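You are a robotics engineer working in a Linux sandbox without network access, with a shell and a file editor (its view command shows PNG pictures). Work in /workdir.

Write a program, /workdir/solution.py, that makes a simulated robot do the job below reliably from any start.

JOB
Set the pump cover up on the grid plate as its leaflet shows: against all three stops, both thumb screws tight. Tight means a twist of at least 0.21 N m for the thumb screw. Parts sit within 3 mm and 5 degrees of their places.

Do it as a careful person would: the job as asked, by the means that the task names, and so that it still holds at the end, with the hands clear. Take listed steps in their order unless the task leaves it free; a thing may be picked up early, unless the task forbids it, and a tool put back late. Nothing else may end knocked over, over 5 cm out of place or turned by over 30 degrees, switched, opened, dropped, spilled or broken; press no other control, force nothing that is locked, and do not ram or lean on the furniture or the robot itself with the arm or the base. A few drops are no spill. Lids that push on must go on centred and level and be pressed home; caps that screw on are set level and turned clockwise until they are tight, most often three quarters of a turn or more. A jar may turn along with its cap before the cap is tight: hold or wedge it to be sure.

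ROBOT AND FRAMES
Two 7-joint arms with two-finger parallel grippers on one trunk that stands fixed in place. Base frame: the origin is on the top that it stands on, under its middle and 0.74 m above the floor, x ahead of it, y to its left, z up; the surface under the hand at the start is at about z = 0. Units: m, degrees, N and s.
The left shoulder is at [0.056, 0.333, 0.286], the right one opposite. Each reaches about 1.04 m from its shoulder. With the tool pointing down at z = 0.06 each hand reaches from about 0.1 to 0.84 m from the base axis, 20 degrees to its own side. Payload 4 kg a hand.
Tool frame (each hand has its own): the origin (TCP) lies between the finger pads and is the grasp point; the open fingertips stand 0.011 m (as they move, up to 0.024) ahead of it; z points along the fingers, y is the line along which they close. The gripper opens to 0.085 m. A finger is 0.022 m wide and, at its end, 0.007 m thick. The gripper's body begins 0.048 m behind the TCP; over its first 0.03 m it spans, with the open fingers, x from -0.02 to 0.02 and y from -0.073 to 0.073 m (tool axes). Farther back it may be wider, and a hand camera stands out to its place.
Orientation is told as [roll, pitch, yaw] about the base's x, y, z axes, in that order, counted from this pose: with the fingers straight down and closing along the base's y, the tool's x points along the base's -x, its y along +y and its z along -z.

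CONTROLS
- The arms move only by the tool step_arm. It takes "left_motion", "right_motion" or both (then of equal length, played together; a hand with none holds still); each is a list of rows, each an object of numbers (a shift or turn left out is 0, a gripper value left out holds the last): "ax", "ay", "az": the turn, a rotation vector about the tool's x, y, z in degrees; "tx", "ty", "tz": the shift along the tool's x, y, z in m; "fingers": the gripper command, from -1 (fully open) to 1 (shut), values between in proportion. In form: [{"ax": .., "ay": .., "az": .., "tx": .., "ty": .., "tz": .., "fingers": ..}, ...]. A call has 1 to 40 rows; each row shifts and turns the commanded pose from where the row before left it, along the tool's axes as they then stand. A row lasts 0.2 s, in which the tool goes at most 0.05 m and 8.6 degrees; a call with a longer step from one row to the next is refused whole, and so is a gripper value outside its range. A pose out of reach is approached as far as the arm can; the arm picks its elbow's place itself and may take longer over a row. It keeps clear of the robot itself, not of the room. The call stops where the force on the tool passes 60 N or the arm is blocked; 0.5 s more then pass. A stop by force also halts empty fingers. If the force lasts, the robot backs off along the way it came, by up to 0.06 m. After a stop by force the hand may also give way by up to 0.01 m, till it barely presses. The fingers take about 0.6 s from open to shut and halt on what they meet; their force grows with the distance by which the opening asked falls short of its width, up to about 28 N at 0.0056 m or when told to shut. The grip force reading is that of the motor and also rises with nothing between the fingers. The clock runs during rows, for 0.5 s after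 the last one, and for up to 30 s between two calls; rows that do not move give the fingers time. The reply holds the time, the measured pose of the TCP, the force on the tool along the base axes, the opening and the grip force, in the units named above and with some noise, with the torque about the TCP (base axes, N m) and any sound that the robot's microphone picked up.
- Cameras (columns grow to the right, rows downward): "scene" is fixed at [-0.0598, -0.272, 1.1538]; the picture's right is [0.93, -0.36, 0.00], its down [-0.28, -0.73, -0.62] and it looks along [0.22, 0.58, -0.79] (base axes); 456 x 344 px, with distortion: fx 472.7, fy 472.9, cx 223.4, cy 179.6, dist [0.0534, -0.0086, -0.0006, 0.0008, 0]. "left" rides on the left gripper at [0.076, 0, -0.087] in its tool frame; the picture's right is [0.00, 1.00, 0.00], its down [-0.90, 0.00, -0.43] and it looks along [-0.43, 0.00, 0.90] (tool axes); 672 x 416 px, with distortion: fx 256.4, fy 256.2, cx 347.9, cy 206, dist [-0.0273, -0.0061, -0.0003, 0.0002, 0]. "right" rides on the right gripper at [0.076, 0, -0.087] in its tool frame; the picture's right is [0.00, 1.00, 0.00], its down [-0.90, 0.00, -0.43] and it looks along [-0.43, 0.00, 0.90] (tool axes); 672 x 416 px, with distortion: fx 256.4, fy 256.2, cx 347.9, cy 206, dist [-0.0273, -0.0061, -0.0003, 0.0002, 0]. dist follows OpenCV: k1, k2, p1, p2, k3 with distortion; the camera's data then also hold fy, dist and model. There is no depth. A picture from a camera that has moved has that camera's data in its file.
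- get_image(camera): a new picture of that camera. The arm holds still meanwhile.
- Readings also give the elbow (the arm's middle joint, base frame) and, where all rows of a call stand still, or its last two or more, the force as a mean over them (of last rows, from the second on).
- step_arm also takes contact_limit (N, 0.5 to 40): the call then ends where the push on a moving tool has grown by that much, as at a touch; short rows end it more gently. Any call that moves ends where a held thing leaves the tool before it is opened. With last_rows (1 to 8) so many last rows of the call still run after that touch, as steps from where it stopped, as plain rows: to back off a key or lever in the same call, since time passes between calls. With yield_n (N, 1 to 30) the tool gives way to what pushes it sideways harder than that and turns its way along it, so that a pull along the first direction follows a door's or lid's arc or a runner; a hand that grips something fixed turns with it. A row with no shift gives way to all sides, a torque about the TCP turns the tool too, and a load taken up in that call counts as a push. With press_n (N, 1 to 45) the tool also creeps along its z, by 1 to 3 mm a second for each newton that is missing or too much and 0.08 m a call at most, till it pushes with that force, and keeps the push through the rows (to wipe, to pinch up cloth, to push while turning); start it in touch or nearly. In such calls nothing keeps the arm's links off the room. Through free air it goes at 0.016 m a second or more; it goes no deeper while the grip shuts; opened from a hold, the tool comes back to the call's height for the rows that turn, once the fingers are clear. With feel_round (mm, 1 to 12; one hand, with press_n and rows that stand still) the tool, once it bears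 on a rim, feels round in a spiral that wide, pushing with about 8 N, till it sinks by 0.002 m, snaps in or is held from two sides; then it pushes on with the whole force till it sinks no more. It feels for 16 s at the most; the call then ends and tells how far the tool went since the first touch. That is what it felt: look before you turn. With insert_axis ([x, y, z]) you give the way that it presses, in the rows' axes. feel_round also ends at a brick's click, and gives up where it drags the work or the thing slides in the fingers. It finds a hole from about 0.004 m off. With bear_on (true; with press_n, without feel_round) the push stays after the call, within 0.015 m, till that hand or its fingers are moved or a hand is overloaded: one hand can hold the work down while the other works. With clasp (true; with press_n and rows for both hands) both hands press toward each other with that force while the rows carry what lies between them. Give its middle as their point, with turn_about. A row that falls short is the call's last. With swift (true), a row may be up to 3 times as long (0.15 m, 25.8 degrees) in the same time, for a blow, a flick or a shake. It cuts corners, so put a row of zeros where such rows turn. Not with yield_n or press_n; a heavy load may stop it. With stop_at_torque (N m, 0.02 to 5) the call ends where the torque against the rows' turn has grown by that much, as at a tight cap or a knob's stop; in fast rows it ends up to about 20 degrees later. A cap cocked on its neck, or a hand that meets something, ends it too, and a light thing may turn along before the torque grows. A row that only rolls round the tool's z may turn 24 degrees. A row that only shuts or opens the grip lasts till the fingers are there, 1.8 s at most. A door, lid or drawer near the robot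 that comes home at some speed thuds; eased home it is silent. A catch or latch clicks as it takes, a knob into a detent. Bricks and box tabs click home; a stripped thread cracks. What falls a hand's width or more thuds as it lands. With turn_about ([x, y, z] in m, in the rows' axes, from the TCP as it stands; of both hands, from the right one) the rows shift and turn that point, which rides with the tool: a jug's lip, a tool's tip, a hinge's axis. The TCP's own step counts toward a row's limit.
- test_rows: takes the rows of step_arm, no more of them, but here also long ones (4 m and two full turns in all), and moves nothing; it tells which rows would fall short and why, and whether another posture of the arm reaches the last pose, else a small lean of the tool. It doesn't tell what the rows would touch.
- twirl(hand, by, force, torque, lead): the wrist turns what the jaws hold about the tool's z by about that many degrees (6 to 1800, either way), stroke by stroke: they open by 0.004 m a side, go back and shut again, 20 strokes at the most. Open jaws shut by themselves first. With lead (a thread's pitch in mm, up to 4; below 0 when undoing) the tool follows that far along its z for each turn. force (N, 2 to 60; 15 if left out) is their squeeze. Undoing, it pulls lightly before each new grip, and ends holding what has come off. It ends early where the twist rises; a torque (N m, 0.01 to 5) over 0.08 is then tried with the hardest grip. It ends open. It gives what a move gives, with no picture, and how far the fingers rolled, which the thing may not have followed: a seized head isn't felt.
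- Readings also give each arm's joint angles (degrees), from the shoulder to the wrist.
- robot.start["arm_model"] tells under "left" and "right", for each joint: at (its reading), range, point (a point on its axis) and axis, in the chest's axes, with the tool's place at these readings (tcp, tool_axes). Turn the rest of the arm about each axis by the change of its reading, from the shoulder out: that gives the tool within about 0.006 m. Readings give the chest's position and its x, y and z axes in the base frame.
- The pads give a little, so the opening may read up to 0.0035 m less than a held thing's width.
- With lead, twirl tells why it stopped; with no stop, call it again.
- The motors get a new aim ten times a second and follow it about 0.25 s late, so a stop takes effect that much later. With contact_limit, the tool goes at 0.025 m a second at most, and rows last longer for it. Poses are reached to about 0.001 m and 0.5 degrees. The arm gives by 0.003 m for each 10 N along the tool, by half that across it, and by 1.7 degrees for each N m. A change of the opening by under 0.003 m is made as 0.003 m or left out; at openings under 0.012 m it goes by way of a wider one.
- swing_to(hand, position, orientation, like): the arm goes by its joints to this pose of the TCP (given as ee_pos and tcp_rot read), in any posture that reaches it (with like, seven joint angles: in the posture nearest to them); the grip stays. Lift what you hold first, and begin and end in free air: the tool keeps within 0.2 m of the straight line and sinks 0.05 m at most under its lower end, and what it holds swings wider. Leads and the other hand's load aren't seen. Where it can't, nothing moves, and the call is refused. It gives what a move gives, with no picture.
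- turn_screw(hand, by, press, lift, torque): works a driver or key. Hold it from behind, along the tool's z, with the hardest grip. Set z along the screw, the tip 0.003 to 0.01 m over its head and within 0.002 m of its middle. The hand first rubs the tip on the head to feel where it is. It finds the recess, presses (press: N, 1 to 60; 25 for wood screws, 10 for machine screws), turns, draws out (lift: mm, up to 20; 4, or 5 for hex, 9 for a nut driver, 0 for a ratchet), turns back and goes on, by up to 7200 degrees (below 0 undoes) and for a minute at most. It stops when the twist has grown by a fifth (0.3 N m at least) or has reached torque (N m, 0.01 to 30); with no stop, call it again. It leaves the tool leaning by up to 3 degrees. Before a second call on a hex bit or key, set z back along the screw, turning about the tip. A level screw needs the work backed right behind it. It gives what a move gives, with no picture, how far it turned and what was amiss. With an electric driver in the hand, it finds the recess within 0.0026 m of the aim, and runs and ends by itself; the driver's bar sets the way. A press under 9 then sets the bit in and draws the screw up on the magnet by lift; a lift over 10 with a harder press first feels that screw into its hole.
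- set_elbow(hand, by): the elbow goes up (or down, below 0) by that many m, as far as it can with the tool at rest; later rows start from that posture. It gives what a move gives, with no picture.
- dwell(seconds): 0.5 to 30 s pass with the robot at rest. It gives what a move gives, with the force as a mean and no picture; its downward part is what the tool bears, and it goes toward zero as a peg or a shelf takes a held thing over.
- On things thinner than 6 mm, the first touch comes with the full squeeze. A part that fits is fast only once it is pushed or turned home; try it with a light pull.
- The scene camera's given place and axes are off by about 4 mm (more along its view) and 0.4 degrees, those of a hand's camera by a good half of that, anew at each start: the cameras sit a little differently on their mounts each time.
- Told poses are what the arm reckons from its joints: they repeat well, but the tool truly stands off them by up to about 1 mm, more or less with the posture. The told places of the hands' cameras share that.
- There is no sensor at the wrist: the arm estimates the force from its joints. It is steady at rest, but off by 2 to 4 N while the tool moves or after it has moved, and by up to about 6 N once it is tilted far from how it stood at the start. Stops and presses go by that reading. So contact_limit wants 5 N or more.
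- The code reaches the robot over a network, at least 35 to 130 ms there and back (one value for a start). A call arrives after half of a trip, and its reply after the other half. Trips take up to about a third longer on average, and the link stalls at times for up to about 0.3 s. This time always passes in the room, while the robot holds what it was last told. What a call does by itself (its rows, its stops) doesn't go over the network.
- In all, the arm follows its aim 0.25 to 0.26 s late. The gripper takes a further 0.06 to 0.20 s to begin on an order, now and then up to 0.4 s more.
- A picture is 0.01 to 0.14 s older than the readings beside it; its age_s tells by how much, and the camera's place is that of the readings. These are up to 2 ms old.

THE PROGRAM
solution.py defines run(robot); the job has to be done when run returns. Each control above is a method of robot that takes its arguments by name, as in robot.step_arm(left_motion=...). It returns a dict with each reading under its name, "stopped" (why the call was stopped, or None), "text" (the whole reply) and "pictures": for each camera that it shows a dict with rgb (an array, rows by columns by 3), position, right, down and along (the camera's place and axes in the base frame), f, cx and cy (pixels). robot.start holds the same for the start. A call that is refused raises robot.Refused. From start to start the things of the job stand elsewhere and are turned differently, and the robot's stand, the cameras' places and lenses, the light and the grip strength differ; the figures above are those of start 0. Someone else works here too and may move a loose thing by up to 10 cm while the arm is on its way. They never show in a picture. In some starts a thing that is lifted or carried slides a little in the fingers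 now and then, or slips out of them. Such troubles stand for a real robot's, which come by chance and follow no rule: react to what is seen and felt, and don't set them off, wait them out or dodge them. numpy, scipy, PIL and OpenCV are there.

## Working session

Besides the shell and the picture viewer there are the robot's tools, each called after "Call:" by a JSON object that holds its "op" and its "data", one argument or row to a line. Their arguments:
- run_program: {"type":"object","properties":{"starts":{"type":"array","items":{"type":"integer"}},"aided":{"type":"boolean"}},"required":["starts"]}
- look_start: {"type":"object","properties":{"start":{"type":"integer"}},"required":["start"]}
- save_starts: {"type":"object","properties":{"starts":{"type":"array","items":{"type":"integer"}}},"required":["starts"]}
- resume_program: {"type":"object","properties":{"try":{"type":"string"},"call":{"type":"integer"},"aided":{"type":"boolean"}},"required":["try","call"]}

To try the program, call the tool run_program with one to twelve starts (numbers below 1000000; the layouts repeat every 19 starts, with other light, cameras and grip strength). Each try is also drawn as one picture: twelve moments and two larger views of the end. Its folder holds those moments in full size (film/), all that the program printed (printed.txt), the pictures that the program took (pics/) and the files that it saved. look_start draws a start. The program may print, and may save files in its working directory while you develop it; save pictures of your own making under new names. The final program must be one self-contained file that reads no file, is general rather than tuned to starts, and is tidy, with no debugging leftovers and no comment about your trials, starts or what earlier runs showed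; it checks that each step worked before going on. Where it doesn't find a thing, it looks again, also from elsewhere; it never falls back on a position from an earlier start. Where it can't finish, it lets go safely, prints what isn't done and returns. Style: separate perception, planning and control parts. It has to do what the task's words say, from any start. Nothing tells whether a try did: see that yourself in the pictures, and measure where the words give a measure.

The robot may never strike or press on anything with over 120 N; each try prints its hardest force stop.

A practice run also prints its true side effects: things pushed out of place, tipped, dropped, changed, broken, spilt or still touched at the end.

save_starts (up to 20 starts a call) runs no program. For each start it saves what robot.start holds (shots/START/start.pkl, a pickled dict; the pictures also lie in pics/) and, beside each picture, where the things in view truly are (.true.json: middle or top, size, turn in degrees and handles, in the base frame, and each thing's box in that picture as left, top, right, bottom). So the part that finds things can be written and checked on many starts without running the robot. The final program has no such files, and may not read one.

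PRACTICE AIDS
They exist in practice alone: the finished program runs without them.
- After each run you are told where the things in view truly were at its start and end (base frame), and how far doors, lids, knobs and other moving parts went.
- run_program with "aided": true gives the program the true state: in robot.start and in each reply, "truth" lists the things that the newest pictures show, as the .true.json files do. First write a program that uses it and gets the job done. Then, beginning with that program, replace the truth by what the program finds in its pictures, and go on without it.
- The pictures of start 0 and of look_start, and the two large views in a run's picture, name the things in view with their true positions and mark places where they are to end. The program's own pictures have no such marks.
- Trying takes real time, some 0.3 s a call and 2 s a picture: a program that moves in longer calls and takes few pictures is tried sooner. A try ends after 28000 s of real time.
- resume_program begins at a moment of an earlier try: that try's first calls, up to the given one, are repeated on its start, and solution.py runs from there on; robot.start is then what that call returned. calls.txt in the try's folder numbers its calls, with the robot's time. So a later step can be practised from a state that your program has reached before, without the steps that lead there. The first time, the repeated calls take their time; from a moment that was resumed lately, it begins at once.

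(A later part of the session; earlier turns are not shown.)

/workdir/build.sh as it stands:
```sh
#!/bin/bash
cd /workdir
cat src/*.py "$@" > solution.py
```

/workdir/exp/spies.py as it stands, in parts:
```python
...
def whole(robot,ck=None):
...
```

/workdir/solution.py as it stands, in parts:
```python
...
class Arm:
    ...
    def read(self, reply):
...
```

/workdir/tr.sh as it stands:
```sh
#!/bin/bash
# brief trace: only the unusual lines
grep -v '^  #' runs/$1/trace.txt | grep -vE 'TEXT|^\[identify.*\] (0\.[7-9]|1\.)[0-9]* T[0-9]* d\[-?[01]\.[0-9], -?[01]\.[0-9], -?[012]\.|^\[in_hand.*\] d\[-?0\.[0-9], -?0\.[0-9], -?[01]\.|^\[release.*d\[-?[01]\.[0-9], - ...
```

```bash
cd /workdir && cat src/38_moves.py
```

```text
# ======================================================================================
# Planning: which part goes where, and in which hand
# ======================================================================================

@dataclass(frozen=True, eq=False)
class Stance:
    """How the hand stands at one end of a move."""
    part_pose: Pose
    tool: Pose
    posture: np.ndarray
    opening: float

    @property
    def stand_off(self):
        return self.tool.shifted(-STAND_OFF * self.tool.axis)


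@dataclass(frozen=True, eq=False)
class Goal:
    """A pose to bring a part to: in a seat of the plate, or else on the bench."""
    pose: Pose
    seat: Seat = None


@dataclass(frozen=True, eq=False)
class Move:
    arm: object
    part: Part
    source: object      # the part itself, or the station that it is thought to be at
    goal: Goal
    width: float
    pick: Stance
    place: Stance
    cost: float


@dataclass(frozen=True, eq=False)
class Drag:
    """Shut fingers bear on the top of a part, and shift it along."""
    arm: object
    part: Part
    tool: Pose
    posture: np.ndarray
    shift: np.ndarray


def cheapest(moves):
    return min((move for move in moves if move), key=lambda move: move.cost, default=None)


class Planner:
    """Plans moves for the bench as it is now. Each arm comes with its free space, and the
    setbacks are (arm, tool pose) pairs that did not work."""
    EASY = 8.5

    def __init__(self, bench, spaces, setbacks):
        self.bench, self.spaces, self.setbacks = bench, spaces, setbacks
        self.maps = {}

    def clearance(self, *without):
        if without not in self.maps:
            self.maps.clear()
            self.maps[without] = Clearance(self.bench.plate, self.bench.obstacles(without))
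        return self.maps[without]

    def reach(self, arm, p, R, rise=TRAVEL_FLOOR + 0.02):
        """Postures from which the arm can come in to these tool poses from travelling height, and rise
        that far from them: each with the index of its pose, and a cost."""
        space, chain = self.spaces[arm], arm.chain
        q, index = chain.postures(p, R, FEW_SWIVELS)
        cost = np.zeros(len(q))
        for back, lift in ((0, 0), (STAND_OFF, 0), (STAND_OFF, None), (0, rise)):
            lift = np.maximum(space.floor_lift(q) + 0.01, 0)[:, None] if lift is None else lift
            q, reached = chain.solve(q, p[index] - back * R[index, :, 2] + lift * UP, R[index], rounds=5)
            gaps = space.gaps(q)
            cost = cost + 0.4 * strain(chain, q) + np.interp(gaps, [0, 0.012, 0.035], [1.1, 0.25, 0])
            good = reached & (chain.slack(q) > MIN_SLACK) & (gaps > 0.001)
            q, index, cost = q[good], index[good], cost[good]
        for failed, tool in self.setbacks:
            if failed is arm:
                near = np.linalg.norm(p - tool.p, axis=-1) < 0.03
                cost += 1.5 * (near & ((R * tool.R).sum((1, 2)) > 2.85))[index]
        return q, index, cost

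    def carry(self, arm, picks, places, costs):
        """The best way between two sets of tool poses, given a table of costs for their pairs: the
        whole cost, and at each end the index of the pose and the posture. None if there is no way."""
        (q0, index0, cost0), (q1, index1, cost1) = self.reach(arm, *picks), self.reach(arm, *places)
        cost0 = cost0 + 0.08 * travel(arm.posture, q0)
        total = costs[index0][:, index1] + cost0[:, None] + cost1 + 0.15 * travel(q0[:, None], q1)
        if not np.isfinite(total).any():
            return None
        a, b = np.unravel_index(np.argsort(total, axis=None)[:240:2], total.shape)
        total = total[a, b] + self.spaces[arm].detour(q0[a], q1[b])
        a, b = a[total.argmin()], b[total.argmin()]
        return total.min(), (index0[a], q0[a]), (index1[b], q1[b])

    def transfer(self, part, goals, stations=(), without=(), limit=np.inf):
        """The cheapest move that takes a part straight to one of these goals, or None. It starts where
        the part is, or else at one of the stations; some other parts may be thought away."""
        clearance = self.clearance(part, *without)
        starts = [(pose, start) for start in stations or [part] for pose in spins_of(part.kind, start.pose)]
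        ends = [(pose, goal) for goal in goals for pose in spins_of(part.kind, goal.pose)]
        families = []
        for holds in holds_of(part.kind):
            picks, places = self.handy(holds, starts, 0.2 if stations else 0.72), self.handy(holds, ends, 0.2)
            if picks and places:
                least = holds.costs.min() + sum(min(way[2] for way in ways) for ways in (picks, places))
                families.append((least, holds, picks, places))
        best = None
        for least, *family in sorted(families, key=lambda family: family[0]):
            if least + 1.5 < (best.cost if best else limit):
                best = cheapest([best, self.best_of(part, clearance, *family)])
        return best

    @staticmethod
    def handy(holds, poses, most_roll):
        """Of these (pose, goal) pairs, those that keep the hand upright enough, each with a cost."""
        ways = []
        for pose, goal in poses:
            R = pose.R @ holds.R
            tilt, roll = angle_between(R[:, 2], -UP), abs(R[2, 1])
            if tilt < STEEPEST and roll < most_roll:
                ways.append((pose, goal, 1.1 * tilt + 2 * roll))
        return ways

    def best_of(self, part, clearance, holds, *both):
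        """The cheapest move with one family of holds and these ways to pick and to place."""
        places, costs, both = holds.places, holds.costs, list(both)
        for exact in (False, True):
            tables = []
            for end, ways in enumerate(both):
                table = np.array([clearance.cost(holds.width, pose.R @ holds.R, pose(places), exact) + cost
                                  for pose, _, cost in ways])
                useful = np.isfinite(table).any(1)
                if not useful.any():
                    return None
                both[end] = list(itertools.compress(ways, useful))
                tables.append(table[useful])
            if not exact:
                worth = [costs + tables[0].min(0) + tables[1].min(0)]
                worth += [worth[0] - table.min(0).clip(0, 9) + table.clip(0, 9).mean(0) for table in tables]
                keep = np.unique(np.argsort(worth, axis=1)[:, :6])
                places, costs = places[keep], costs[keep]
        costs = costs + tables[0][:, None] + tables[1]
        tools = [(np.array([pose(places[i]) for (pose, *_), i in zip(ways, table.argmin(1))]),
                  np.array([pose.R @ holds.R for pose, *_ in ways])) for ways, table in zip(both, tables)]
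        moves = []
        for arm in self.spaces:
            way = self.carry(arm, *tools, costs.min(-1))
            if way:
                cost, (i, q0), (j, q1) = way
                hold, stances = Pose(places[costs[i, j].argmin()], holds.R), []
                for (pose, *_), q in ((both[0][i], q0), (both[1][j], q1)):
                    stances.append(Stance(pose, pose * hold, q, clearance.opening(holds.width, pose * hold)))
                moves.append(Move(arm, part, both[0][i][1], both[1][j][1], holds.width, *stances, cost))
        return cheapest(moves)

    def room_to_roll(self, arm, q, p, R, roll):
        """The least gap while the tool rolls from these postures, which swings the elbow round."""
        gaps = np.full(len(q), np.inf)
        for share in np.linspace(0, 1.25, 8):
            q, reached = arm.chain.solve(q, p, R @ turn_about(2, share * roll))
            gaps = np.minimum(gaps, np.where(reached & (arm.chain.slack(q) > MIN_SLACK), self.spaces[arm].gaps(q), -1))
        return gaps

    def upright_over(self, point, roll):
        """For rolling the tool straight over a point: the best arm, its tool pose, the shift and turn that
        lead back from there, and the posture at that end. At the edge of an arm's reach the tool comes
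        in leaning, and may have to keep a little of that lean."""
        options = []
        slants = [(0, 0)] + [(side * kept, side * 0.2) for side in (1, -1) for kept in np.radians([0, 1.5, 3])]
        for arm, (kept, lean) in itertools.product(self.spaces, slants):
            across = unit(np.cross(UP, point - arm.chain.shoulder))
            back = np.concatenate([0.06 * UP, lean * across])
            R = rotation(kept * across) @ tool_turn(np.radians(range(0, 360, 30)))
            q, index, costs = self.reach(arm, np.tile(point + back[:3], (len(R), 1)), rotation(back[3:]) @ R, rise=0)
            low, _ = arm.chain.solve(q, point, R[index], rounds=12)
            gaps = self.room_to_roll(arm, low, point, R[index], roll)
            costs += (strain(arm.chain, low) + 0.08 * travel(arm.posture, q) + 80 * abs(kept) + 4 * abs(lean)
                      + np.interp(gaps, [0, 0.05], [3, 0]))
            options += [(costs[i], arm, Pose(point, R[index[i]]), back, q[i]) for i in np.flatnonzero(gaps > 0.001)]
        if not options:
            raise Setback("neither arm reaches there")
        return min(options, key=lambda option: option[0])[1:]

    def spare_holes(self, part):
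        """Goals in the free holes along the plate's front."""
        if part.kind.flat:
            return []
        depth = -PLATE_TOP if part.kind is SCREW else -PEG_LENGTH
        goals = [self.goal_of(Seat(part.kind, hole, depth)) for hole in SPARE_HOLES]
        return [goal for goal in goals if not self.in_the_way(Part(part.kind, goal.pose), 0.012)][:3]

    def spare_spots(self, part, shun=(), awkward=False):
        """Goals on the roomiest free spots of the bench, where a flat part lies on its face and a round
        one on its side; or else the awkward way, a strap on its edge and a round part on its head."""
        plate, kind = self.bench.plate, part.kind
        tilt = turn_about(int(not kind.flat), np.radians(([0, 90] if kind.flat else [kind.lying, 180])[awkward]))
        spots = plate(flat_grid(np.arange(-0.28, 0.27, 0.01), np.arange(-0.3, 0.15, 0.01), 0.001 - PLATE_TOP))
        spots = spots.reshape(-1, 3)
        room = self.clearance(part).beside(spots)
        posts = np.array([*(arm.chain.base for arm in self.spaces), MAST_BALLS[0, :3], *shun])
        apart = np.linalg.norm((spots - posts[:, None])[..., :2], axis=-1)
        room = np.minimum(room, apart.min(0) - 0.08)
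        cramped = np.maximum(0.33 - apart[:len(self.spaces)].min(0), 0)
        worth = np.where(room > np.linalg.norm(kind.corners - kind.middle, axis=1).max() + 0.005,
                         room - 0.08 * np.linalg.norm(spots - part.middle, axis=1) - 0.4 * cramped, -1)
        goals = []
        for _ in range(4):
            if worth.max() == -1:
                break
            spot = spots[worth.argmax()]
            worth[np.linalg.norm(spots - spot, axis=1) < 0.07] = -1
            for yaw in np.radians(range(0, 360, 360 if awkward and not kind.flat else 30)):
                pose = centred(kind, spot, turn_about(2, yaw) @ tilt)
                goals.append(Goal(pose.shifted(-pose(kind.corners)[:, 2].min() * UP)))
        return goals

    def goal_of(self, seat):
        return Goal(self.bench.plate * seat.pose, seat)

    def in_the_way(self, part, gap):
        """The movable parts that lie over this one."""
        return [other for other in self.bench.movable() if other is not part and part.lies_under(other, gap)]

    def set_aside(self, part, shun):
        """A move that takes a part, or first what lies on it, to somewhere far from these points."""
        for _ in range(3):
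            part = max([part, *self.in_the_way(part, -0.0015)], key=lambda other: other.middle[2])
        holes = [goal for goal in self.spare_holes(part)
                 if all(np.linalg.norm(goal.pose.p - point) > 0.06 for point in shun)]
        return ((part.kind is not SCREW and holes and self.transfer(part, holes))
                or self.transfer(part, self.spare_spots(part, shun) + holes))

    def by_way_of(self, part, stations, goals):
        """A move to a station from which the part can go on to one of the goals, at the cost of both.
        By turns, the station is tried that is best for the one move and for the other."""
        best, stations = None, list(stations)
        for turn in range(min(12, len(stations))):
            if turn % 2:
                onward = self.transfer(part, goals, stations)
                if onward is None:
                    break
                station = onward.source
                move = self.transfer(part, [station])
            else:
                move = self.transfer(part, stations)
                if move is None:
                    break
                station = move.goal
                onward = self.transfer(part, goals, [station])
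            stations.remove(station)
            best = cheapest([best, move and onward and replace(move, cost=move.cost + onward.cost - 3)])
            if best and (turn or best.cost < self.EASY - 2):
                break
        return best

    def laying_down(self, part):
        """For a round part on its head or a strap on its edge, a move on the way to its lying on the bench."""
        if tilt_of(part.pose) < (30 if part.kind is STRAP else 135):
            return None
        spots = self.spare_spots(part)
        return self.transfer(part, spots) or self.by_way_of(part, self.spare_spots(part, awkward=True), spots)

    def making_room(self, part, goals):
        """A move that takes away a neighbour which keeps the hand from the part or from its goal."""
        ends = [part.middle, goals[0].pose.p]

        def distance(other):
            return min(np.linalg.norm(other.middle - end) for end in ends)

        near = sorted((other for other in self.bench.loose() if other is not part and distance(other) < 0.12),
                      key=distance)
        for crowd in [[other] for other in near[:3]] + [near] * (len(near) > 1):
            onward = self.transfer(part, goals, without=crowd)
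            for other in crowd if onward else []:
                move = self.set_aside(other, ends)
                if move:
                    return replace(move, cost=move.cost + onward.cost - 3)
        return None

    def towards(self, seat):
        """The next move on the way to filling a seat, or None."""
        goal = self.goal_of(seat)
        if seat is COVER_SEAT and self.bench.cover_on_rests():
            return self.transfer(self.bench.cover_on_rests(), [goal])
        parts = [part for part in self.bench.loose() if part.kind is seat.kind]
        blockers = self.in_the_way(Part(seat.kind, goal.pose), 0.022 if seat.kind in (COVER, SCREW) else 0.003)
        if any(blocker not in parts for blocker in blockers) or len(blockers) > 1:
            return cheapest(self.set_aside(blocker, [goal.pose.p]) for blocker in blockers)
        parts = blockers or parts
        free = [part for part in parts if not self.in_the_way(part, -0.0015)]
        if not free:
            return cheapest(self.set_aside(other, [part.middle, goal.pose.p])
                            for part in parts for other in self.in_the_way(part, -0.0015))
        best = None
        for part in sorted(free, key=lambda part: tilt_of(part.pose)):
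            best = cheapest([best, self.transfer(part, [goal], limit=best.cost if best else np.inf)])
        for part in free:
            holes = self.spare_holes(part)
            for plan in (lambda: self.by_way_of(part, holes, [goal]),
                         lambda: self.making_room(part, [goal, *holes]),
                         lambda: self.by_way_of(part, self.spare_spots(part), [goal, *holes])):
                if best is None or best.cost > self.EASY:
                    best = cheapest([best, plan()])
        return (best or cheapest(map(self.laying_down, free))
                or cheapest(self.making_room(part, self.spare_spots(part)) for part in free))

    def drag_of(self, part):
        """The drag that takes a lying part to where there is most room, and rather towards the plate; or None."""
        clearance, skin = self.clearance(part), part.pose(part.kind.some_skin(400))
        crest = skin[skin[:, 2] > skin[:, 2].max() - 0.001].mean(0)
        spots = crest + flat_grid(*[np.arange(-0.006, 0.007, 0.003)] * 2, fingertip(0.0)).reshape(-1, 3)
        ways = turn_about(2, np.radians(range(0, 360, 20)))[:, :, 0]
        shifts = np.arange(0, 0.05, 0.004)[:, None, None] * ways
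        room = clearance.beside(skin[skin[:, 2] > skin[:, 2].min() + 0.004] + shifts[:, :, None])
        jammed, ease = (room < 0).mean(-1), np.minimum(room, 0.03).mean(-1)
        ease -= 0.04 * np.linalg.norm(crest + shifts - self.bench.plate.p, axis=-1)
        gain = (ease - ease[0]) * np.logical_and.accumulate(jammed < jammed[0] + 0.01)
        turns = tool_turn(np.radians(range(0, 360, 30)))
        for way in np.argsort(-gain.max(0))[:(gain.max(0) > 0.001).sum()]:
            shift = shifts[gain[:, way].argmax(), way]
            room = np.array([np.min([clearance.for_hand(0.0, R, spots + share * shift, coarseness=2)
                                     for share in (0, 0.5, 1)], 0) for R in turns])
            costs = np.where(room >= clearance.TIGHT, 100 * np.linalg.norm((spots - crest)[:, :2], axis=1), np.inf)
            p, table = spots[costs.argmin(1)], np.where(np.eye(len(turns)), costs.min(1), np.inf)
            for arm in self.spaces:
                found = self.carry(arm, (p, turns), (p + shift, turns), table)
                if found:
                    i, posture = found[1]
                    return Drag(arm, part, Pose(p[i], turns[i]), posture, shift)
        return None

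    def dragging(self, seat):
        """A drag that frees a part which lies over this seat, or else one that belongs in it; or None."""
        parts = (self.in_the_way(Part(seat.kind, self.goal_of(seat).pose), 0.003)
                 or [part for part in self.bench.loose() if part.kind is seat.kind])
        drags = (self.drag_of(part) for part in parts if part.kind.flat or 30 < tilt_of(part.pose) < 150)
        return next(filter(None, drags), None)
```

```bash
cd /workdir && cat src/40_arm.py src/50_look.py
```

```text
# ======================================================================================
# Control: one arm
# ======================================================================================

class Failure(Exception):
    """The job can't be finished."""


class Setback(Exception):
    """A step did not work; the job may go on in another way."""


class Refusal(Setback):
    """The robot did not take a call, and nothing moved."""


def steps(start, goal, length, turn=np.radians(7.5)):
    """Poses on the straight way from start to goal, no farther apart than this."""
    twist = np.concatenate([goal.p - start.p, rotation_vector(goal.R @ start.R.T)])
    count = int(np.ceil(max(np.linalg.norm(twist[:3]) / length, np.linalg.norm(twist[3:]) / turn, 1)))
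    return [start.nudged(twist * (i + 1) / count) for i in range(count)]


class Arm:
    """One arm with its gripper and camera, and its latest readings."""
    TOUCH = 7.0

    def __init__(self, rig, side):
        start = rig.robot.start
        self.rig, self.side = rig, side
        self.chain = Chain(start["arm_model"][side], np.array(start["chest position"]))
        self.camera = Camera(start["pictures"][side])
        self.load = None        # the part in the fingers, with its pose in the tool frame
        self.read(start)
        self.aim = self.pose    # the commanded pose, from which rows count

    def read(self, reply):
        def reading(name):
            return np.array(reply[f"{self.side}_{name}"], float)

        if f"{self.side}_ee_pos" in reply:
            turn = Rotation.from_euler("xyz", reading("tcp_rot"), degrees=True).as_matrix()
            self.pose = Pose(reading("ee_pos"), turn @ TOOL_DOWN)
            self.posture = np.radians(reading("joint angles"))
            self.opening = float(reading("opening"))

    def picture(self):
        picture = self.rig.call("get_image", camera=self.side)["pictures"][self.side]
        return View(self.camera, picture, self.pose, self.opening)

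    def play(self, rows, **options):
        """Plays rows, and returns why they were stopped, or None."""
        stopped = self.rig.call("step_arm", **{f"{self.side}_motion": rows}, **options)["stopped"]
        if stopped or "press_n" in options:
            self.aim = self.pose
        return stopped

    def follow(self, poses, **options):
        for some in batches(poses, 40):
            rows = []
            for pose in some:
                step, self.aim = self.aim.inverse() * pose, pose
                numbers = [*step.p, *np.degrees(rotation_vector(step.R))]
                rows.append(dict(zip(("tx", "ty", "tz", "ax", "ay", "az"), map(float, numbers))))
            stopped = self.play(rows, **options)
            if stopped:
                return stopped
        return None

    def glide(self, goal, pace=0.03):
        """Goes straight to a pose through free air."""
        for _ in range(2):
            stopped = self.follow(steps(self.aim, goal, pace))
            if stopped:
                raise Setback(f"the {self.side} hand was stopped: {stopped}")
            if np.linalg.norm(self.pose.p - goal.p) < 0.0025:
                return
            self.aim = self.pose
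        raise Setback(f"the {self.side} hand did not get there")

    def feel(self, goal, slowly=0.015, force=TOUCH):
        """Goes straight towards a pose, the last part slowly, until it touches something.
        Returns how far short of the pose it ended."""
        way = goal.p - self.aim.p
        poses = [self.aim]
        if np.linalg.norm(way) > slowly + 0.002:
            poses += steps(self.aim, goal.shifted(-slowly * unit(way)), 0.004)
        self.follow(poses[1:] + steps(poses[-1], goal, 0.0015), contact_limit=force)
        return float((goal.p - self.pose.p) @ unit(way))

    def settle(self, goal):
        """Creeps sideways to a pose, making up for the joints' friction."""
        self.follow(steps(self.aim, Pose(np.append(goal.p[:2], self.aim.p[2]), goal.R), 0.001))
        for _ in range(6):
            error = (goal.p - self.pose.p) * [1, 1, 0]
            if np.abs(error).max() < 0.0003:
                return
            self.follow([self.aim.shifted(0.7 * np.clip(error, -0.001, 0.001))])

    def press(self, direction, force, seconds=1.0, **options):
        """Pushes along a direction with a steady force."""
        return self.play([{}] * round(seconds / 0.2), press_n=force,
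                         insert_axis=(self.pose.R.T @ direction).tolist(), **options)

    def open_to(self, opening):
        self.play([{"fingers": float(np.clip(1 - 2 * opening / FULL_OPENING, -1, 1))}])

    def swing(self, posture, splits=2):
        """Moves the joints straight to a posture, in shorter legs where the robot refuses. Returns
        whether the arm came to that very posture. Only a small rest of the way is made by rows, in
        which the robot places its elbow without regard to the room."""
        goal = self.chain.tool(posture)
        try:
            reply = self.rig.call("swing_to", hand=self.side, position=goal.p.tolist(),
                                  orientation=euler_angles(goal.R @ TOOL_DOWN), like=np.degrees(posture).tolist())
        except Refusal:
            if splits:
                return self.swing(halfway(self.posture, posture), splits - 1) and self.swing(posture, splits - 1)
            if np.abs(self.posture - posture).max() > 0.3 or straightness(posture) > 0:
                return False
            self.glide(goal)
        else:
            self.aim = self.pose if reply["stopped"] else goal
            if reply["stopped"]:
                raise Setback(f"the {self.side} arm was stopped: {reply['stopped']}")
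        return np.abs(self.posture - posture).max() < 0.35

    def twirl(self, **arguments):
        """Turns what lies between the fingers. Returns why that was stopped, or None."""
        stopped = self.rig.call("twirl", hand=self.side, **arguments)["stopped"]
        self.aim = self.pose
        return stopped

    def balls(self):
        """Balls that cover the fingers and what they hold."""
        if self.load is None:
            return finger_balls(self.opening)
        points = self.load.pose(self.load.kind.some_skin(40))
        return np.concatenate([finger_balls(self.opening), np.column_stack([points, np.full(len(points), 0.006)])])


# ======================================================================================
# Control: getting about. One arm works while the other waits, high over its own side.
# ======================================================================================

class Rig:
    """The robot's two arms."""

    def __init__(self, robot):
        self.robot = robot
        self.arms = [Arm(self, side) for side in ("left", "right")]
        self.plate = None
        self.parking = {}

    def call(self, name, **arguments):
        try:
            reply = getattr(self.robot, name)(**arguments)
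        except self.robot.Refused as refusal:
            raise Refusal(f"{name} was refused: {refusal}") from None
        for arm in self.arms:
            arm.read(reply)
        return reply

    def other(self, arm):
        return self.arms[arm is self.arms[0]]

    def space(self, arm):
        other = self.other(arm)
        return FreeSpace(arm.chain, self.plate, other.chain, other.posture, arm.balls())

    def work_space(self, arm):
        """An arm's free space for gripping, once the other one is parked."""
        other = self.other(arm)
        parked = self.parking.get(other)
        if parked is None:
            parked = parking_postures(self.space(other), other.posture)[0]
        return FreeSpace(arm.chain, self.plate, other.chain, parked, finger_balls(0.036))

    def under_mast(self, arm):
        """Whether the mast or its bracket keeps the hand from going straight up."""
        centres, radii = body_balls(arm.chain, arm.posture[None], arm.balls())
        lifts, hand = np.arange(0.01, TRAVEL_FLOOR, 0.01)[:, None, None] * UP, len(ARM_BALLS)
        return ball_gaps(centres[:, hand:] + lifts, radii[hand:], MAST_BALLS).min() < 0.001

    def rise(self, arm):
        lift = self.space(arm).floor_lift(arm.posture[None])[0]
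        if lift > 0.004:
            arm.glide(arm.pose.shifted(lift * UP))

    def travel_to(self, arm, postures):
        """Takes an arm to the first of these postures to which there is a clear way."""
        self.rise(arm)
        for posture in postures[:4]:
            for _ in range(3):
                path = self.space(arm).path(arm.posture, posture)
                if not path:
                    break
                if all(arm.swing(leg) for corner in path for leg in swings(arm.chain, arm.posture, corner)):
                    return
        raise Setback(f"there is no clear way for the {arm.side} arm")

    def park(self, arm):
        if arm not in self.parking or np.abs(self.parking[arm] - arm.posture).max() > 0.1:
            self.rise(arm)
            self.travel_to(arm, parking_postures(self.space(arm), arm.posture))
            self.parking[arm] = arm.posture

    def call_on(self, arm):
        self.park(self.other(arm))

    def hover_posture(self, arm, tool, posture):
        """The posture like this one that has the hand at travelling height over a pose."""
        low, _ = arm.chain.solve(posture[None], tool.p[None], tool.R[None], rounds=8)
        lift = max(self.space(arm).floor_lift(low)[0], 0)
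        high, reached = arm.chain.solve(low, (tool.p + lift * UP)[None], tool.R[None], rounds=8)
        if not reached[0] or arm.chain.slack(high[0]) < MIN_SLACK / 2:
            raise Setback(f"the {arm.side} arm does not reach")
        return high[0]

    def can_carry(self, move):
        """Whether there is a clear way from one end of a move to the other."""
        ends = [self.hover_posture(move.arm, stance.stand_off, stance.posture) for stance in (move.pick, move.place)]
        return self.space(move.arm).path(*ends) is not None

    def come_down_to(self, arm, tool, posture):
        """Brings the hand to a pose from above, or straight there if it is close."""
        step = arm.pose.inverse() * tool
        if np.linalg.norm(step.p) > 0.015 or np.linalg.norm(rotation_vector(step.R)) > 0.15:
            self.travel_to(arm, [self.hover_posture(arm, tool, posture)])
        arm.glide(tool)


# ======================================================================================
# Control: looking
# ======================================================================================

class Lookout:
    """Moves the cameras about, and keeps the knowledge of the bench up to date."""

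    def __init__(self, rig):
        self.rig = rig
        self.chance = np.random.default_rng(1)
        self.plates = {}        # the plate's pose as each arm has it
        rig.plate = self.first_sight_of_plate()
        self.bench = Bench(rig.plate)

    def first_sight_of_plate(self):
        rig, pictures = self.rig, self.rig.robot.start["pictures"]
        scene = Camera(pictures["scene"])
        views = [View(arm.camera, pictures[arm.side], arm.pose, arm.opening) for arm in rig.arms]
        plate = find_plate(views + [View(scene, pictures["scene"])])
        for arm in rig.arms:
            if plate is None:
                with suppress(Setback):
                    rig.park(arm)
                views.append(arm.picture())
                plate = find_plate(views + [View(scene, rig.call("get_image", camera="scene")["pictures"]["scene"])])
        if plate is None:
            raise Failure("the grid plate was not found")
        return plate

    def tour(self, arm, postures):
        views = []
        for posture in postures:
            with suppress(Setback):
                self.rig.travel_to(arm, [posture])
                views.append(arm.picture())
        return views

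    def calibrate(self, arm, views):
        """Finds how an arm's camera sits on it, and where exactly the plate lies."""
        rough = self.rig.plate
        if not self.plates:
            rough = find_plate(views, rough.p[:2] - 0.22, rough.p[:2] + 0.22) or rough
        sightings = [(view, *measure_grid(view, rough, 0.008)) for view in views]
        sightings = [sighting for sighting in sightings if len(sighting[1]) >= 8]
        if len(sightings) >= 2:
            arm.camera.mount, self.plates[arm] = calibrate(sightings, rough)
            arm.camera.white = plate_colour([view for view, _, _ in sightings], self.plates[arm])
            self.rig.plate = self.bench.plate = self.plates[arm]

    def survey(self):
        """Looks the whole bench over; the first time, each camera is also calibrated on the plate."""
        rig, views, earlier = self.rig, [], []
        points = rig.plate(flat_grid(np.arange(-.365, .36, .03), np.arange(-.33, .4, .03), 0)).reshape(-1, 3)
        points = points[room_heights(rig.plate, points) == 0]
        feet = np.array([MAST_BALLS[0, :2]] + [arm.chain.base[:2] for arm in rig.arms])
        points = points[np.linalg.norm(points[:, None, :2] - feet, axis=-1).min(1) > 0.06]
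        for arm in sorted(rig.arms, key=lambda arm: abs(np.linalg.norm(arm.chain.base - rig.plate.p) - 0.45)):
            with suppress(Setback):
                rig.call_on(arm)
            postures = survey_postures(rig.space(arm), arm.camera, arm.posture, points, 2.5, earlier, self.chance)
            taken = self.tour(arm, postures)
            if arm not in self.plates:
                taken += self.tour(arm, plate_postures(rig.space(arm), arm.posture, rig.plate, self.chance))
                self.calibrate(arm, taken)
            views += taken
        self.bench.take_stock(views)

    def close_views(self, arm, point, count, earlier=(), then=None, span=0.03):
        """New views of a point, each from another side than those before it."""
        views, things = [], self.bench.parts + self.bench.holders
        for _ in range(count):
            places = [*earlier, *(view.pose.p for view in views)]
            with suppress(Setback):
                self.rig.travel_to(arm, close_postures(self.rig.space(arm), arm.camera, arm.posture,
                                                       arm.posture if then is None else then,
                                                       point, span, places, things, self.chance))
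                views.append(arm.picture())
        return views

    def confirm(self, part, views):
        """Brings a part's pose up to date from close views, and forgets whatever they show to have gone.
        Returns whether all is as it was thought to be."""
        bench = self.bench
        pose, sureness = identify(part.kind, part.middle, [view.facing(part, bench.parts) for view in views],
                                  bench.blocks, [part.pose])
        others = [other for other in bench.parts if other is not part and other.kind is part.kind]
        if (sureness > SURE + bench.doubt(part)
                and not any(other.covers(pose(part.kind.middle), 0.002) for other in others)):
            part.pose = leaning_in_hole(pose, bench.plate) if part.kind is SCREW else pose
        else:
            bench.forget(part)
        return not bench.review(views) and part in bench.parts

    def search(self, arm, point):
        """Looks round a point for what has changed; if a part is still missing, looks everywhere."""
        views = self.close_views(arm, point * [1, 1, 0] + 0.02 * UP, 3, span=0.08)
        self.bench.review(views)
        self.bench.search_near(views, point)
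        if self.bench.missing():
            self.survey()

    def find_again(self, arm):
        """Looks for a part that has left this arm's hand, and for what it may have disturbed."""
        point = arm.pose.p + STAND_OFF * arm.pose.axis
        if np.linalg.norm((point - self.bench.plate.p)[:2]) < 0.2:
            self.inspect(arm)
        if self.bench.missing():
            self.search(arm, point)

    def against_plate(self, arm, view):
        """A view of the plate, freed of the arm's errors by the holes that show in it."""
        return view.moved(self.bench.plate * relocate_plate(view, self.plates[arm]).inverse())

    def inspect(self, arm):
        """Measures the parts in their seats anew. Missing parts are looked for before that, as they may
        hide others, and after it, as some may have left their seats."""
        bench = self.bench
        self.rig.call_on(arm)
        arm.open_to(FULL_OPENING)
        views = [self.against_plate(arm, view) for view in self.close_views(arm, bench.plate(0.03 * UP), 4, span=0.09)]
        if len(views) < 2:
            raise Setback("the plate could not be looked over")
        bench.search_near(views, bench.plate.p, 0.16)
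        for seat in reversed(LEAFLET):
            part = bench.part_in(seat)
            if part:
                bench.remeasure(part, views)
        bench.review(views)
        bench.search_near(views, bench.plate.p, 0.16)

    def set_down_pose(self, arm, part):
        """Where a picture shows the part that the arm has just set down, or None."""
        view = self.against_plate(arm, arm.picture())
        return still_there(part.kind, part.pose, [view.facing(part, self.bench.parts)])
```

```bash
cd /workdir && cat src/52_hand.py src/54_job.py
```

```text
# ======================================================================================
# Control: handling the parts
# ======================================================================================

HOVER = {STRAP: 0.024, SCREW: 0.054, COVER: 0.032}
PEG_HOVER = 0.026
COVER_CLEAR, COVER_HOME = np.array([0.002, -0.002, 0.0]), np.array([-0.0012, 0.0009, 0.0])
SCREW_PITCH, SCREW_TORQUE, WHOLE_THREAD, STROKE = 1.25, 0.33, 2400, 120
SCREW_GRIP_HEIGHT = 0.077


class Transfer:
    """Carries out one move, from the grip on its part to the look at where that has ended."""

    def __init__(self, lookout, move):
        self.lookout, self.rig, self.bench = lookout, lookout.rig, lookout.bench
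        self.move, self.arm, self.part, self.kind = move, move.arm, move.part, move.part.kind
        self.hover = HOVER.get(self.kind, PEG_HOVER)

    def carry_out(self):
        arm, stance = self.arm, self.move.pick
        arm.open_to(stance.opening)
        self.rig.come_down_to(arm, stance.stand_off, stance.posture)
        if self.move.goal.seat and self.part is self.bench.cover_on_rests():
            self.seat_cover(relocate_plate(arm.picture(), self.lookout.plates[arm]))
        else:
            self.grip(stance.part_pose, stance.opening)
            self.lift()
            self.place()

    def holding(self):
        return -0.0065 < self.arm.opening - self.move.width < 0.003

    def let_go(self, opening):
        arm = self.arm
        arm.open_to(opening)
        arm.load = None
        arm.glide(arm.aim.shifted(-STAND_OFF * arm.aim.axis), pace=0.015)

    def look_at_load(self, downs=()):
        """Measures how the part sits in the fingers. One that is only laid aside need not show."""
        arm, view = self.arm, self.arm.picture()
        if not self.holding():
            raise Setback(f"the fingers do not hold the {self.kind.name}")
        askew = self.kind is SCREW and arm.opening > self.move.width + 0.0009
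        held = in_hand(self.kind, arm.load.pose, view, downs)
        if held and not askew:
            arm.load = Part(self.kind, held)
        elif self.move.goal.seat:
            raise Setback(f"the {self.kind.name} is not in the fingers as it should be")
        return view

    def grip(self, part_pose, opening):
        """Goes in from the stand-off and takes hold."""
        arm, stance = self.arm, self.move.pick
        try:
            if arm.feel(part_pose * stance.part_pose.inverse() * stance.tool) > 0.003:
                raise Setback(f"the hand met something on its way to a {self.kind.name}")
            arm.open_to(0.0)
            arm.load = Part(self.kind, between_pads(self.kind, arm.pose.inverse() * part_pose))
            self.look_at_load()
        except Setback:
            self.let_go(opening)
            raise

    def lift(self):
        """Draws the part out of its place; one that does not come easily is left there. From under
        the mast, the hand leaves the way it came."""
        arm, stance, gripped = self.arm, self.move.pick, self.arm.aim
        out = 0.03 * (stance.part_pose.axis if tilt_of(stance.part_pose) < 15 else UP)
        if self.rig.under_mast(arm):
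            out = -STAND_OFF * gripped.axis
        if arm.feel(gripped.shifted(out), 0.0, force=16.0) > 0.004 or not self.holding():
            if self.holding():
                arm.feel(gripped)
            self.let_go(stance.opening)
            raise Setback(f"a {self.kind.name} was not lifted")

    def tool_for(self, plate, offset):
        """The tool pose that brings the load to its goal, for this pose of the plate."""
        goal = plate * self.bench.plate.inverse() * self.move.place.part_pose
        return goal.shifted(plate.R @ offset) * self.arm.load.pose.inverse()

    def lower(self, tool, into_hole):
        """Sets the load down, feeling for the hole if it lands on the rim. Returns whether it got
        there, allowing for a slide between the pads."""
        arm = self.arm
        short = arm.feel(tool.shifted(-0.001 * UP), self.hover)
        for _ in range(2 * into_hole):
            if short > 0.0035:
                arm.press(-UP, 10.0, feel_round=4)
                if arm.pose.p[2] < tool.p[2] - 0.006:
                    return False
                short = arm.feel(arm.aim.shifted((tool.p[2] - 0.001 - arm.aim.p[2]) * UP))
        return short < 0.007

    def place(self):
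        """Carries the load to its goal and sets it down. A screw gets one try only: where it misses its
        hole it swings between the pads, which its round head does not show."""
        arm, stance, seat = self.arm, self.move.place, self.move.goal.seat
        offset = COVER_CLEAR * (seat is COVER_SEAT)
        plate = self.lookout.plates[arm]
        downs = [-tool.R[2] for tool in (self.move.pick.tool, stance.tool)]
        downs = downs[:1 + (angle_between(*downs) > 0.3)]
        for _ in range(1 if self.kind is SCREW else 3):
            self.rig.come_down_to(arm, self.tool_for(plate, offset).shifted((self.hover + 0.008) * UP), stance.posture)
            plate = relocate_plate(self.look_at_load(downs), self.lookout.plates[arm])
            tool = self.tool_for(plate, offset)
            if angle_between(tool.axis, stance.tool.axis) > np.radians(20):
                break
            arm.glide(tool.shifted((self.hover - 0.004) * UP))
            if self.lower(tool, into_hole=seat not in (None, COVER_SEAT)):
                return self.seat_cover(plate) if seat is COVER_SEAT else self.release(plate)
            arm.glide(arm.aim.shifted((tool.p[2] + self.hover - arm.aim.p[2]) * UP), pace=0.008)
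        raise Setback(f"a {self.kind.name} did not go into its place")

    def release(self, plate):
        """Lets go, and looks where the part has ended."""
        arm, part = self.arm, self.part
        pose = self.bench.plate * plate.inverse() * arm.pose * arm.load.pose
        part.pose = pose.shifted((self.move.place.part_pose.p[2] - pose.p[2]) * UP)
        self.let_go(self.move.place.opening)
        pose = self.lookout.set_down_pose(arm, part)
        if pose is None:
            raise Setback(f"a {self.kind.name} did not stay where it was put")
        part.pose = pose

    def seat_cover(self, plate):
        """Slides the cover over its rests until it bears on all three stops, each time making up for
        what it was seen to be off."""
        arm, home = self.arm, COVER_HOME
        for _ in range(4):
            if arm.load is None:
                self.grip(plate * self.bench.plate.inverse() * self.part.pose, self.move.place.opening)
            arm.settle(self.tool_for(plate, home))
            self.release(plate)
            cover = self.bench.plate.inverse() * self.part.pose
            if against_stops(cover):
                return
            home = home + np.clip(0.6 * (COVER_HOME - cover.p) * [1, 1, 0], -0.0004, 0.0004)
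        if not against_stops(cover, 0.0004):
            raise Setback("the cover does not stay against its stops")

    def put_back(self):
        """Sets whatever is still in the fingers down where it came from, or else where the hand is."""
        arm, stance = self.arm, self.move.pick
        with suppress(Setback):
            if arm.opening > 0.004:
                self.rig.come_down_to(arm, stance.tool.shifted((self.hover + 0.015) * UP), stance.posture)
        with suppress(Setback):
            if arm.opening > 0.004:
                arm.feel(arm.aim.shifted((stance.tool.p[2] - 0.003 - arm.aim.p[2]) * UP), self.hover)
        self.let_go(stance.opening)


def drag_along(rig, drag):
    """Comes down on a part with shut fingers, and bears lightly on it while they move along."""
    arm = drag.arm
    rig.call_on(arm)
    arm.open_to(0.0)
    rig.come_down_to(arm, drag.tool.shifted(0.03 * UP), drag.posture)
    if 0.001 < arm.feel(drag.tool.shifted(-0.005 * UP)) < 0.009:
        arm.follow([arm.aim.shifted(-0.0015 * UP)])
        arm.feel(arm.aim.shifted(drag.shift), 0.05, force=15.0)
    arm.glide(arm.aim.shifted(0.03 * UP), pace=0.008)


def work_screw(lookout, arm, tool, back, posture, degrees):
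    """Turns a thumb screw with the hand straight over it, until it has gone that far, is tight or has
    come off. Returns whether it came tight. Short strokes from one turn of the hand keep the elbow in."""
    rig, way = lookout.rig, float(np.sign(degrees))
    rig.call_on(arm)
    arm.open_to(0.04)
    rig.come_down_to(arm, tool.nudged(back), posture)
    tool = relocate_plate(arm.picture(), lookout.plates[arm]) * lookout.bench.plate.inverse() * tool
    stopped = None
    if arm.feel(tool) < 0.003:
        for turned in np.arange(0, degrees, way * STROKE):
            arm.glide(tool.shifted(-turned / 360 * SCREW_PITCH * MM * UP))
            stopped = arm.twirl(by=way * STROKE, force=25, lead=way * SCREW_PITCH,
                                torque=SCREW_TORQUE if way > 0 else 2 * SCREW_TORQUE)
            if stopped:
                break
    arm.open_to(0.04)
    arm.glide(arm.aim.nudged(back), pace=0.012)
    return way > 0 and "torque asked for" in (stopped or "")


# ======================================================================================
# The job
# ======================================================================================

class Job:
    """Works through the leaflet, always at the first step that is not done."""
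    MOST_STEPS, MOST_TRIES = 120, 20

    def __init__(self, rig):
        self.rig = rig
        self.lookout = Lookout(rig)
        self.bench = self.lookout.bench
        self.setbacks, self.tries = [], Counter()
        self.transfer = None
        self.threaded, self.tight = set(), set()
        self.checked_for = None     # the seat that the set-up under it was last looked over for
        self.stuck_at = None        # the seat for which there last was no move
        self.clamped = self.finished = False

    def planner(self, arms=None):
        spaces = {arm: self.rig.work_space(arm) for arm in arms or self.lookout.plates}
        return Planner(self.bench, spaces, self.setbacks)

    def attempt(self, task):
        self.tries[task] += 1
        if self.tries[task] > self.MOST_TRIES:
            raise Failure(f"no way was found to {task}")

    def sighted(self, move):
        """The move as it is best made once its part has been seen from near by, or None if things
        are not as they were thought to be."""
        rig, arm, part, stance = self.rig, move.arm, move.part, move.pick
        rig.call_on(arm)
        hover = rig.hover_posture(arm, stance.stand_off, stance.posture)
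        views = self.lookout.close_views(arm, part.middle, 1 if tilt_of(part.pose) < 10 else 2,
                                         [(stance.stand_off * CAMERA_IN_TOOL).p], hover)
        if not self.bench.review(views):
            arm.open_to(stance.opening)
            if not any(view.sees(part.middle) for view in views):
                views = self.lookout.tour(arm, [hover])
            rig.come_down_to(arm, stance.stand_off, stance.posture)
            if self.lookout.confirm(part, views + [arm.picture()]):
                final = self.planner([arm]).transfer(part, [move.goal])
                return final if final and rig.can_carry(final) else None
        self.lookout.search(arm, part.middle)
        return None

    def free_hand(self):
        transfer, self.transfer = self.transfer, None
        if transfer and transfer.arm.load:
            transfer.put_back()

    def make(self, move):
        """Makes a move; after a setback, frees the hand and finds out how things stand."""
        arm = move.arm
        try:
            final = self.sighted(move)
            if final:
                self.transfer = Transfer(self.lookout, final)
                self.transfer.carry_out()
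                self.transfer = None
            else:
                self.setbacks.append((arm, move.pick.tool))
        except (Setback, ValueError) as setback:
            print(f"Setback: {setback}.")
            self.setbacks += [(arm, move.pick.tool), (arm, move.place.tool)]
            if self.transfer:
                self.bench.forget(move.part)
                with suppress(Setback):
                    self.free_hand()
                self.lookout.find_again(arm)

    def get_unstuck(self, seat):
        """With no move in sight, looks everything over again. If that has not helped before, a part is
        first dragged to where there is more room."""
        drag = seat is self.stuck_at and self.planner().dragging(seat)
        self.stuck_at = seat
        if drag:
            drag_along(self.rig, drag)
        self.lookout.survey()

    def fill(self, seat):
        """Takes the next step towards filling a seat. A screw that is in the way is undone first."""
        task = f"bring the {seat} into place"
        self.attempt(task)
        if seat is not self.checked_for:
            self.checked_for = None
        move = self.planner().towards(seat)
        if move is None:
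            self.tries[task] += 2
            self.get_unstuck(seat)
            return
        for screw in SCREW_SEATS:
            if screw in self.threaded and move.part is self.bench.part_in(screw):
                self.turn(screw, -WHOLE_THREAD)
                self.threaded.discard(screw)
                self.inspect()
                return
        self.make(move)

    def turn(self, seat, degrees):
        """Turns a thumb screw that far, or until it is tight."""
        grip = self.bench.plate.inverse()(self.bench.part_in(seat).pose.p)[2] + SCREW_GRIP_HEIGHT
        head = self.bench.plate(seat.pose(grip * UP))
        stance = self.planner().upright_over(head, np.radians(STROKE) * np.sign(degrees))
        self.threaded.add(seat)
        self.tight.discard(seat)
        if work_screw(self.lookout, *stance, degrees):
            self.tight.add(seat)

    def inspect(self):
        self.lookout.inspect(min(self.lookout.plates, key=lambda arm: arm.pose.p[2]))

    def clamp(self):
        """Looks the set-up over, and takes the next step towards a cover that is clamped against its stops."""
        bench = self.bench
        self.attempt("clamp the cover")
        self.inspect()
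        if not all(map(bench.part_in, LEAFLET[:LEAFLET.index(SCREW_SEATS[-1]) + 1])):
            return
        self.tight = {seat for seat in self.tight if bench.screwed_down(seat)}
        cover, leeway = bench.plate.inverse() * bench.part_in(COVER_SEAT).pose, 0.0004 if self.tight else 0.0001
        if self.tries["reseat"] < 3 and not against_stops(cover, leeway):
            self.tries["reseat"] += 1
            for seat in filter(bench.screwed_down, SCREW_SEATS):
                self.turn(seat, -360)
            self.fill(COVER_SEAT)
        elif self.tight == set(SCREW_SEATS):
            self.clamped = True
        else:
            for seat in 2 * SCREW_SEATS:
                self.turn(seat, WHOLE_THREAD)

    def advance(self):
        gap = self.bench.first_gap()
        if gap and gap.kind in (COVER, SCREW) and gap is not self.checked_for:
            self.attempt(f"check the set-up under the {gap}")
            self.inspect()
            self.checked_for = gap
        elif gap and gap.kind is not TOWER:
            self.clamped = False
            self.fill(gap)
        elif not self.clamped:
            self.clamp()
        elif gap:
            self.fill(gap)
        else:
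            self.attempt("check the set-up")
            self.inspect()
            self.finished = not self.bench.first_gap()

    def work(self):
        self.lookout.survey()
        for _ in range(self.MOST_STEPS):
            try:
                self.advance()
            except (Setback, ValueError) as setback:
                print(f"Setback: {setback}.")
            if self.finished:
                return
        raise Failure("it took too many steps")

    def report(self):
        """Prints what is left to do."""
        empty = [str(seat) for seat in LEAFLET if not self.bench.part_in(seat)]
        loose = [str(seat) for seat in SCREW_SEATS if seat not in self.tight]
        for heading, seats in (("Not in place", empty), ("Not tight", loose)):
            if seats:
                print(f"{heading}: {', '.join(seats)}.")


def run(robot):
    rig, job = Rig(robot), None
    try:
        job = Job(rig)
        job.work()
        print("The pump cover is set up.")
    except Exception as failure:
        print(f"The pump cover is not set up: {failure}.")
        if job:
            job.report()
    with suppress(Setback):
        if job:
            job.free_hand()
    for arm in rig.arms:
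        with suppress(Setback):
            rig.park(arm)
```

```bash
cd /workdir && ls runs/024_start39/ck | sort -n | tr '\n' ' '; sed -n 160,170p runs/024_start39/calls.txt; cat > exp/e22.py <<'EOF'

def run(robot): whole(robot,'024_start39/164')
EOF
./build.sh exp/spies.py exp/e22.py; python3 -c "import ast;ast.parse(open('solution.py').read())"; ./tr.sh 024_start39 200 | sed -n 1,60p
```

```text
47.gz 74.gz 97.gz 164.gz 190.gz 218.gz 246.gz 271.gz 295.gz 304.gz 328.gz 337.gz 366.gz 378.gz 433.gz 462.gz 490.gz 520.gz 546.gz 571.gz 595.gz 160 357.6 s get_image
161 361.8 s swing_to
162 367.7 s swing_to
163 370.7 s swing_to
164 370.8 s get_image
165 402.6 s swing_to
166 404.5 s swing_to
167 409.2 s swing_to
168 409.3 s get_image
169 412.2 s swing_to
170 412.3 s get_image
[take_stock 55.9s] 20 views,2 holders; rest [-162,-35,-6] T180; rest [-317,-27,7]; rest [-16,-158,7]; stop [-126,91,16]; stop [-52,-116,16]; stop [-148,-189,16];  post [75,118,12];  post [154,-81,12]; cover [0,160,-8]; strap [-136,174,-10]; strap [229,182,-10]; screw [142,-47,-1] T80; screw [283,21,-1] T80; tower [164,121,43]; tower [265,-148,44] T0 missing []
47 > r rest (-0.016,-0.158) T0 -> (-1,1) w20 lean 0/0 gap 8.0/8.0 cost 1.7
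74 > r rest (-0.317,-0.027) T0 -> (-1,-1) w20 lean -15/-15 gap 8.0/8.0 cost 2.6
97 > l rest (-0.162,-0.035) T180 -> bench w20 lean 45/-45 gap 2.0/8.0 cost 12.4
[sighted 3.7s] l rest (-0.162,-0.036) T180 -> bench w20 lean 45/-45 gap 2.0/8.0 cost 8.9
PRINT Setback: the left arm was stopped: stopped (left hand): the held thing left the tool; the commanded pose is now the measured one.
[search_near 0.2s] stop [-126,91,16]; stop [-52,-116,16]; stop [-148,-189,16];  post [75,118,12];  post [154,-81,12]; cover [0,160,-8]; strap [-136,174,-10]; strap [229,182,-10]; screw [142,-47,-1] T8
[search_near 0.1s] stop [-126,91,16]; stop [-52,-116,16]; stop [-148,-189,16];  post [75,118,12];  post [154,-81,12]; cover [0,160,-8]; strap [-136,174,-10]; strap [229,182,-10]; screw [142,-47,-1] T8
[inspect 3.2s] rest[-0.6,0.7,-0.2]0.8
[search_near 0.1s] stop [-126,91,16]; stop [-52,-116,16]; stop [-148,-189,16];  post [75,118,12];  post [154,-81,12]; cover [0,160,-8]; strap [-136,174,-10]; strap [229,182,-10]; screw [142,-47,-1] T8
[take_stock 44.6s] 11 views,2 holders missing []
164 > r rest (0.085,-0.257) T180 -> bench w20 lean -45/45 gap 2.3/8.0 cost 12.7
[sighted 3.6s] r rest (0.086,-0.258) T180 -> bench w20 lean -45/45 gap 2.3/8.0 cost 12.5
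PRINT Setback: a rest was not lifted.
[search_near 0.6s] stop [-126,91,16]; stop [-52,-116,16]; stop [-148,-189,16];  post [75,119,12];  post [154,-81,15]; cover [-1,160,-8]; strap [229,182,-10]; strap [-136,174,-10]; screw [142,-47,-1] T
190 > l rest (0.085,-0.258) T180 -> bench w20 lean -45/45 gap 2.0/8.0 cost 13.0
[sighted 3.1s] l rest (0.086,-0.258) T180 -> bench w20 lean -45/45 gap 2.3/8.0 cost 8.5
PRINT Setback: a rest was not lifted.
[search_near 0.6s] stop [-126,91,16]; stop [-52,-116,16]; stop [-148,-189,16];  post [75,119,12];  post [154,-81,15]; cover [-1,160,-8]; strap [229,182,-10]; strap [-136,174,-10]; screw [142,-47,-1] T
218 > r rest (0.086,-0.258) T180 -> bench w20 lean -45/45 gap 2.3/6.8 cost 15.3
[sighted 3.1s] r rest (0.085,-0.259) T180 -> bench w20 lean -45/45 gap 2.0/6.8 cost 13.5
PRINT Setback: a rest was not lifted.
[search_near 0.5s] stop [-126,91,16]; stop [-52,-116,16]; stop [-148,-189,16];  post [75,119,12];  post [154,-81,15]; cover [-1,160,-8]; strap [229,182,-10]; strap [-136,174,-10]; screw [142,-47,-1] T
246 > r rest (0.085,-0.258) T180 -> bench w20 lean -45/45 gap 2.0/6.8 cost 18.4
[sighted 3.1s] r rest (0.085,-0.259) T180 -> bench w20 lean -45/45 gap 2.0/6.8 cost 16.5
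PRINT Setback: a rest was not lifted.
[search_near 0.7s] stop [-126,91,16]; stop [-52,-116,16]; stop [-148,-189,16];  post [75,119,12];  post [154,-81,15]; cover [-1,160,-8]; strap [229,182,-10]; strap [-136,174,-10]; screw [142,-47,-1] T
271 > r rest (0.084,-0.258) T180 -> bench w20 lean -45/45 gap 2.0/6.8 cost 21.8
[sighted 3.3s] r rest (0.085,-0.259) T180 -> bench w20 lean -45/45 gap 2.0/6.8 cost 19.5
PRINT Setback: a rest was not lifted.
[search_near 0.7s] stop [-126,91,16]; stop [-52,-116,16]; stop [-148,-189,16];  post [75,119,12];  post [154,-81,15]; cover [-1,160,-8]; strap [229,182,-10]; strap [-136,174,-10]; screw [142,-47,-1] T
295 > r rest (0.084,-0.258) T180 -> bench w20 lean -45/45 gap 2.0/6.8 cost 24.8
[sighted 3.1s] NONE
304 > r rest (0.084,-0.259) T180 -> bench w20 lean 60/60 gap 2.0/8.0 cost 11.5
[sighted 3.9s] r rest (0.084,-0.259) T180 -> bench w20 lean 60/60 gap 2.0/8.0 cost 8.5
PRINT Setback: the hand met something on its way to a rest.
[search_near 0.6s] stop [-126,91,16]; stop [-52,-116,16]; stop [-148,-189,16];  post [75,119,12];  post [154,-81,15]; cover [-1,160,-8]; strap [229,182,-10]; strap [-136,174,-10]; screw [142,-47,-1] T
328 > r rest (0.084,-0.258) T180 -> bench w20 lean -45/45 gap 2.0/6.8 cost 25.9
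[sighted 2.9s] NONE
337 > l rest (0.084,-0.258) T180 -> bench w20 lean 60/60 gap 2.0/8.0 cost 11.9
[sighted 4.4s] l rest (0.085,-0.259) T180 -> bench w20 lean 60/60 gap 2.0/8.0 cost 8.3
PRINT Setback: the hand met something on its way to a rest.
[search_near 0.5s] stop [-126,91,16]; stop [-52,-116,16]; stop [-148,-189,16];  post [75,119,12];  post [154,-81,15]; cover [-1,160,-8]; strap [229,182,-10]; strap [-136,174,-10]; screw [142,-47,-1] T
366 > r rest (0.085,-0.259) T180 -> bench w20 lean -45/45 gap 2.0/6.8 cost 28.1
[sighted 3.0s] NONE
378 > r rest (0.084,-0.259) T180 -> bench w20 lean 60/60 gap 2.0/8.0 cost 14.0
[sighted 3.9s] r rest (0.084,-0.259) T180 -> bench w20 lean 60/60 gap 2.0/8.0 cost 10.3
PRINT Setback: the hand met something on its way to a rest.
[search_near 0.1s] stop [-126,91,16]; stop [-52,-116,16]; stop [-148,-189,16];  post [75,119,12];  post [154,-81,15]; cover [-1,160,-8]; strap [229,182,-10]; strap [-136,174,-10]; screw [142,-47,-1] T
[take_stock 38.5s] 13 views,2 holders missing []
433 > NONE
[take_stock 43.5s] 12 views,2 holders missing []
462 > r rest (0.084,-0.258) T180 -> bench w20 lean -45/45 gap 2.3/5.8 cost 28.5
[sighted 3.5s] r rest (0.084,-0.259) T180 -> bench w20 lean -45/45 gap 2.0/5.8 cost 26.5
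PRINT Setback: a rest was not lifted.
[search_near 0.5s] stop [-126,91,16]; stop [-52,-116,16]; stop [-149,-189,16];  post [154,-81,12];  post [75,119,12]; cover [-1,160,-8]; strap [-137,174,-10]; strap [230,182,-10]; screw [142,-47,-1] T
490 > l rest (0.084,-0.258) T180 -> bench w20 lean 60/-30 gap 2.5/8.0 cost 13.2
[sighted 3.4s] l rest (0.085,-0.260) T180 -> bench w20 lean 60/-30 gap 2.0/8.0 cost 9.6
PRINT Setback: a rest was not lifted.
[search_near 0.5s] stop [-126,91,16]; stop [-52,-116,16]; stop [-149,-189,16];  post [154,-81,12];  post [75,119,12]; cover [-1,160,-8]; strap [-137,174,-10]; strap [230,182,-10]; screw [142,-47,-1] T
```

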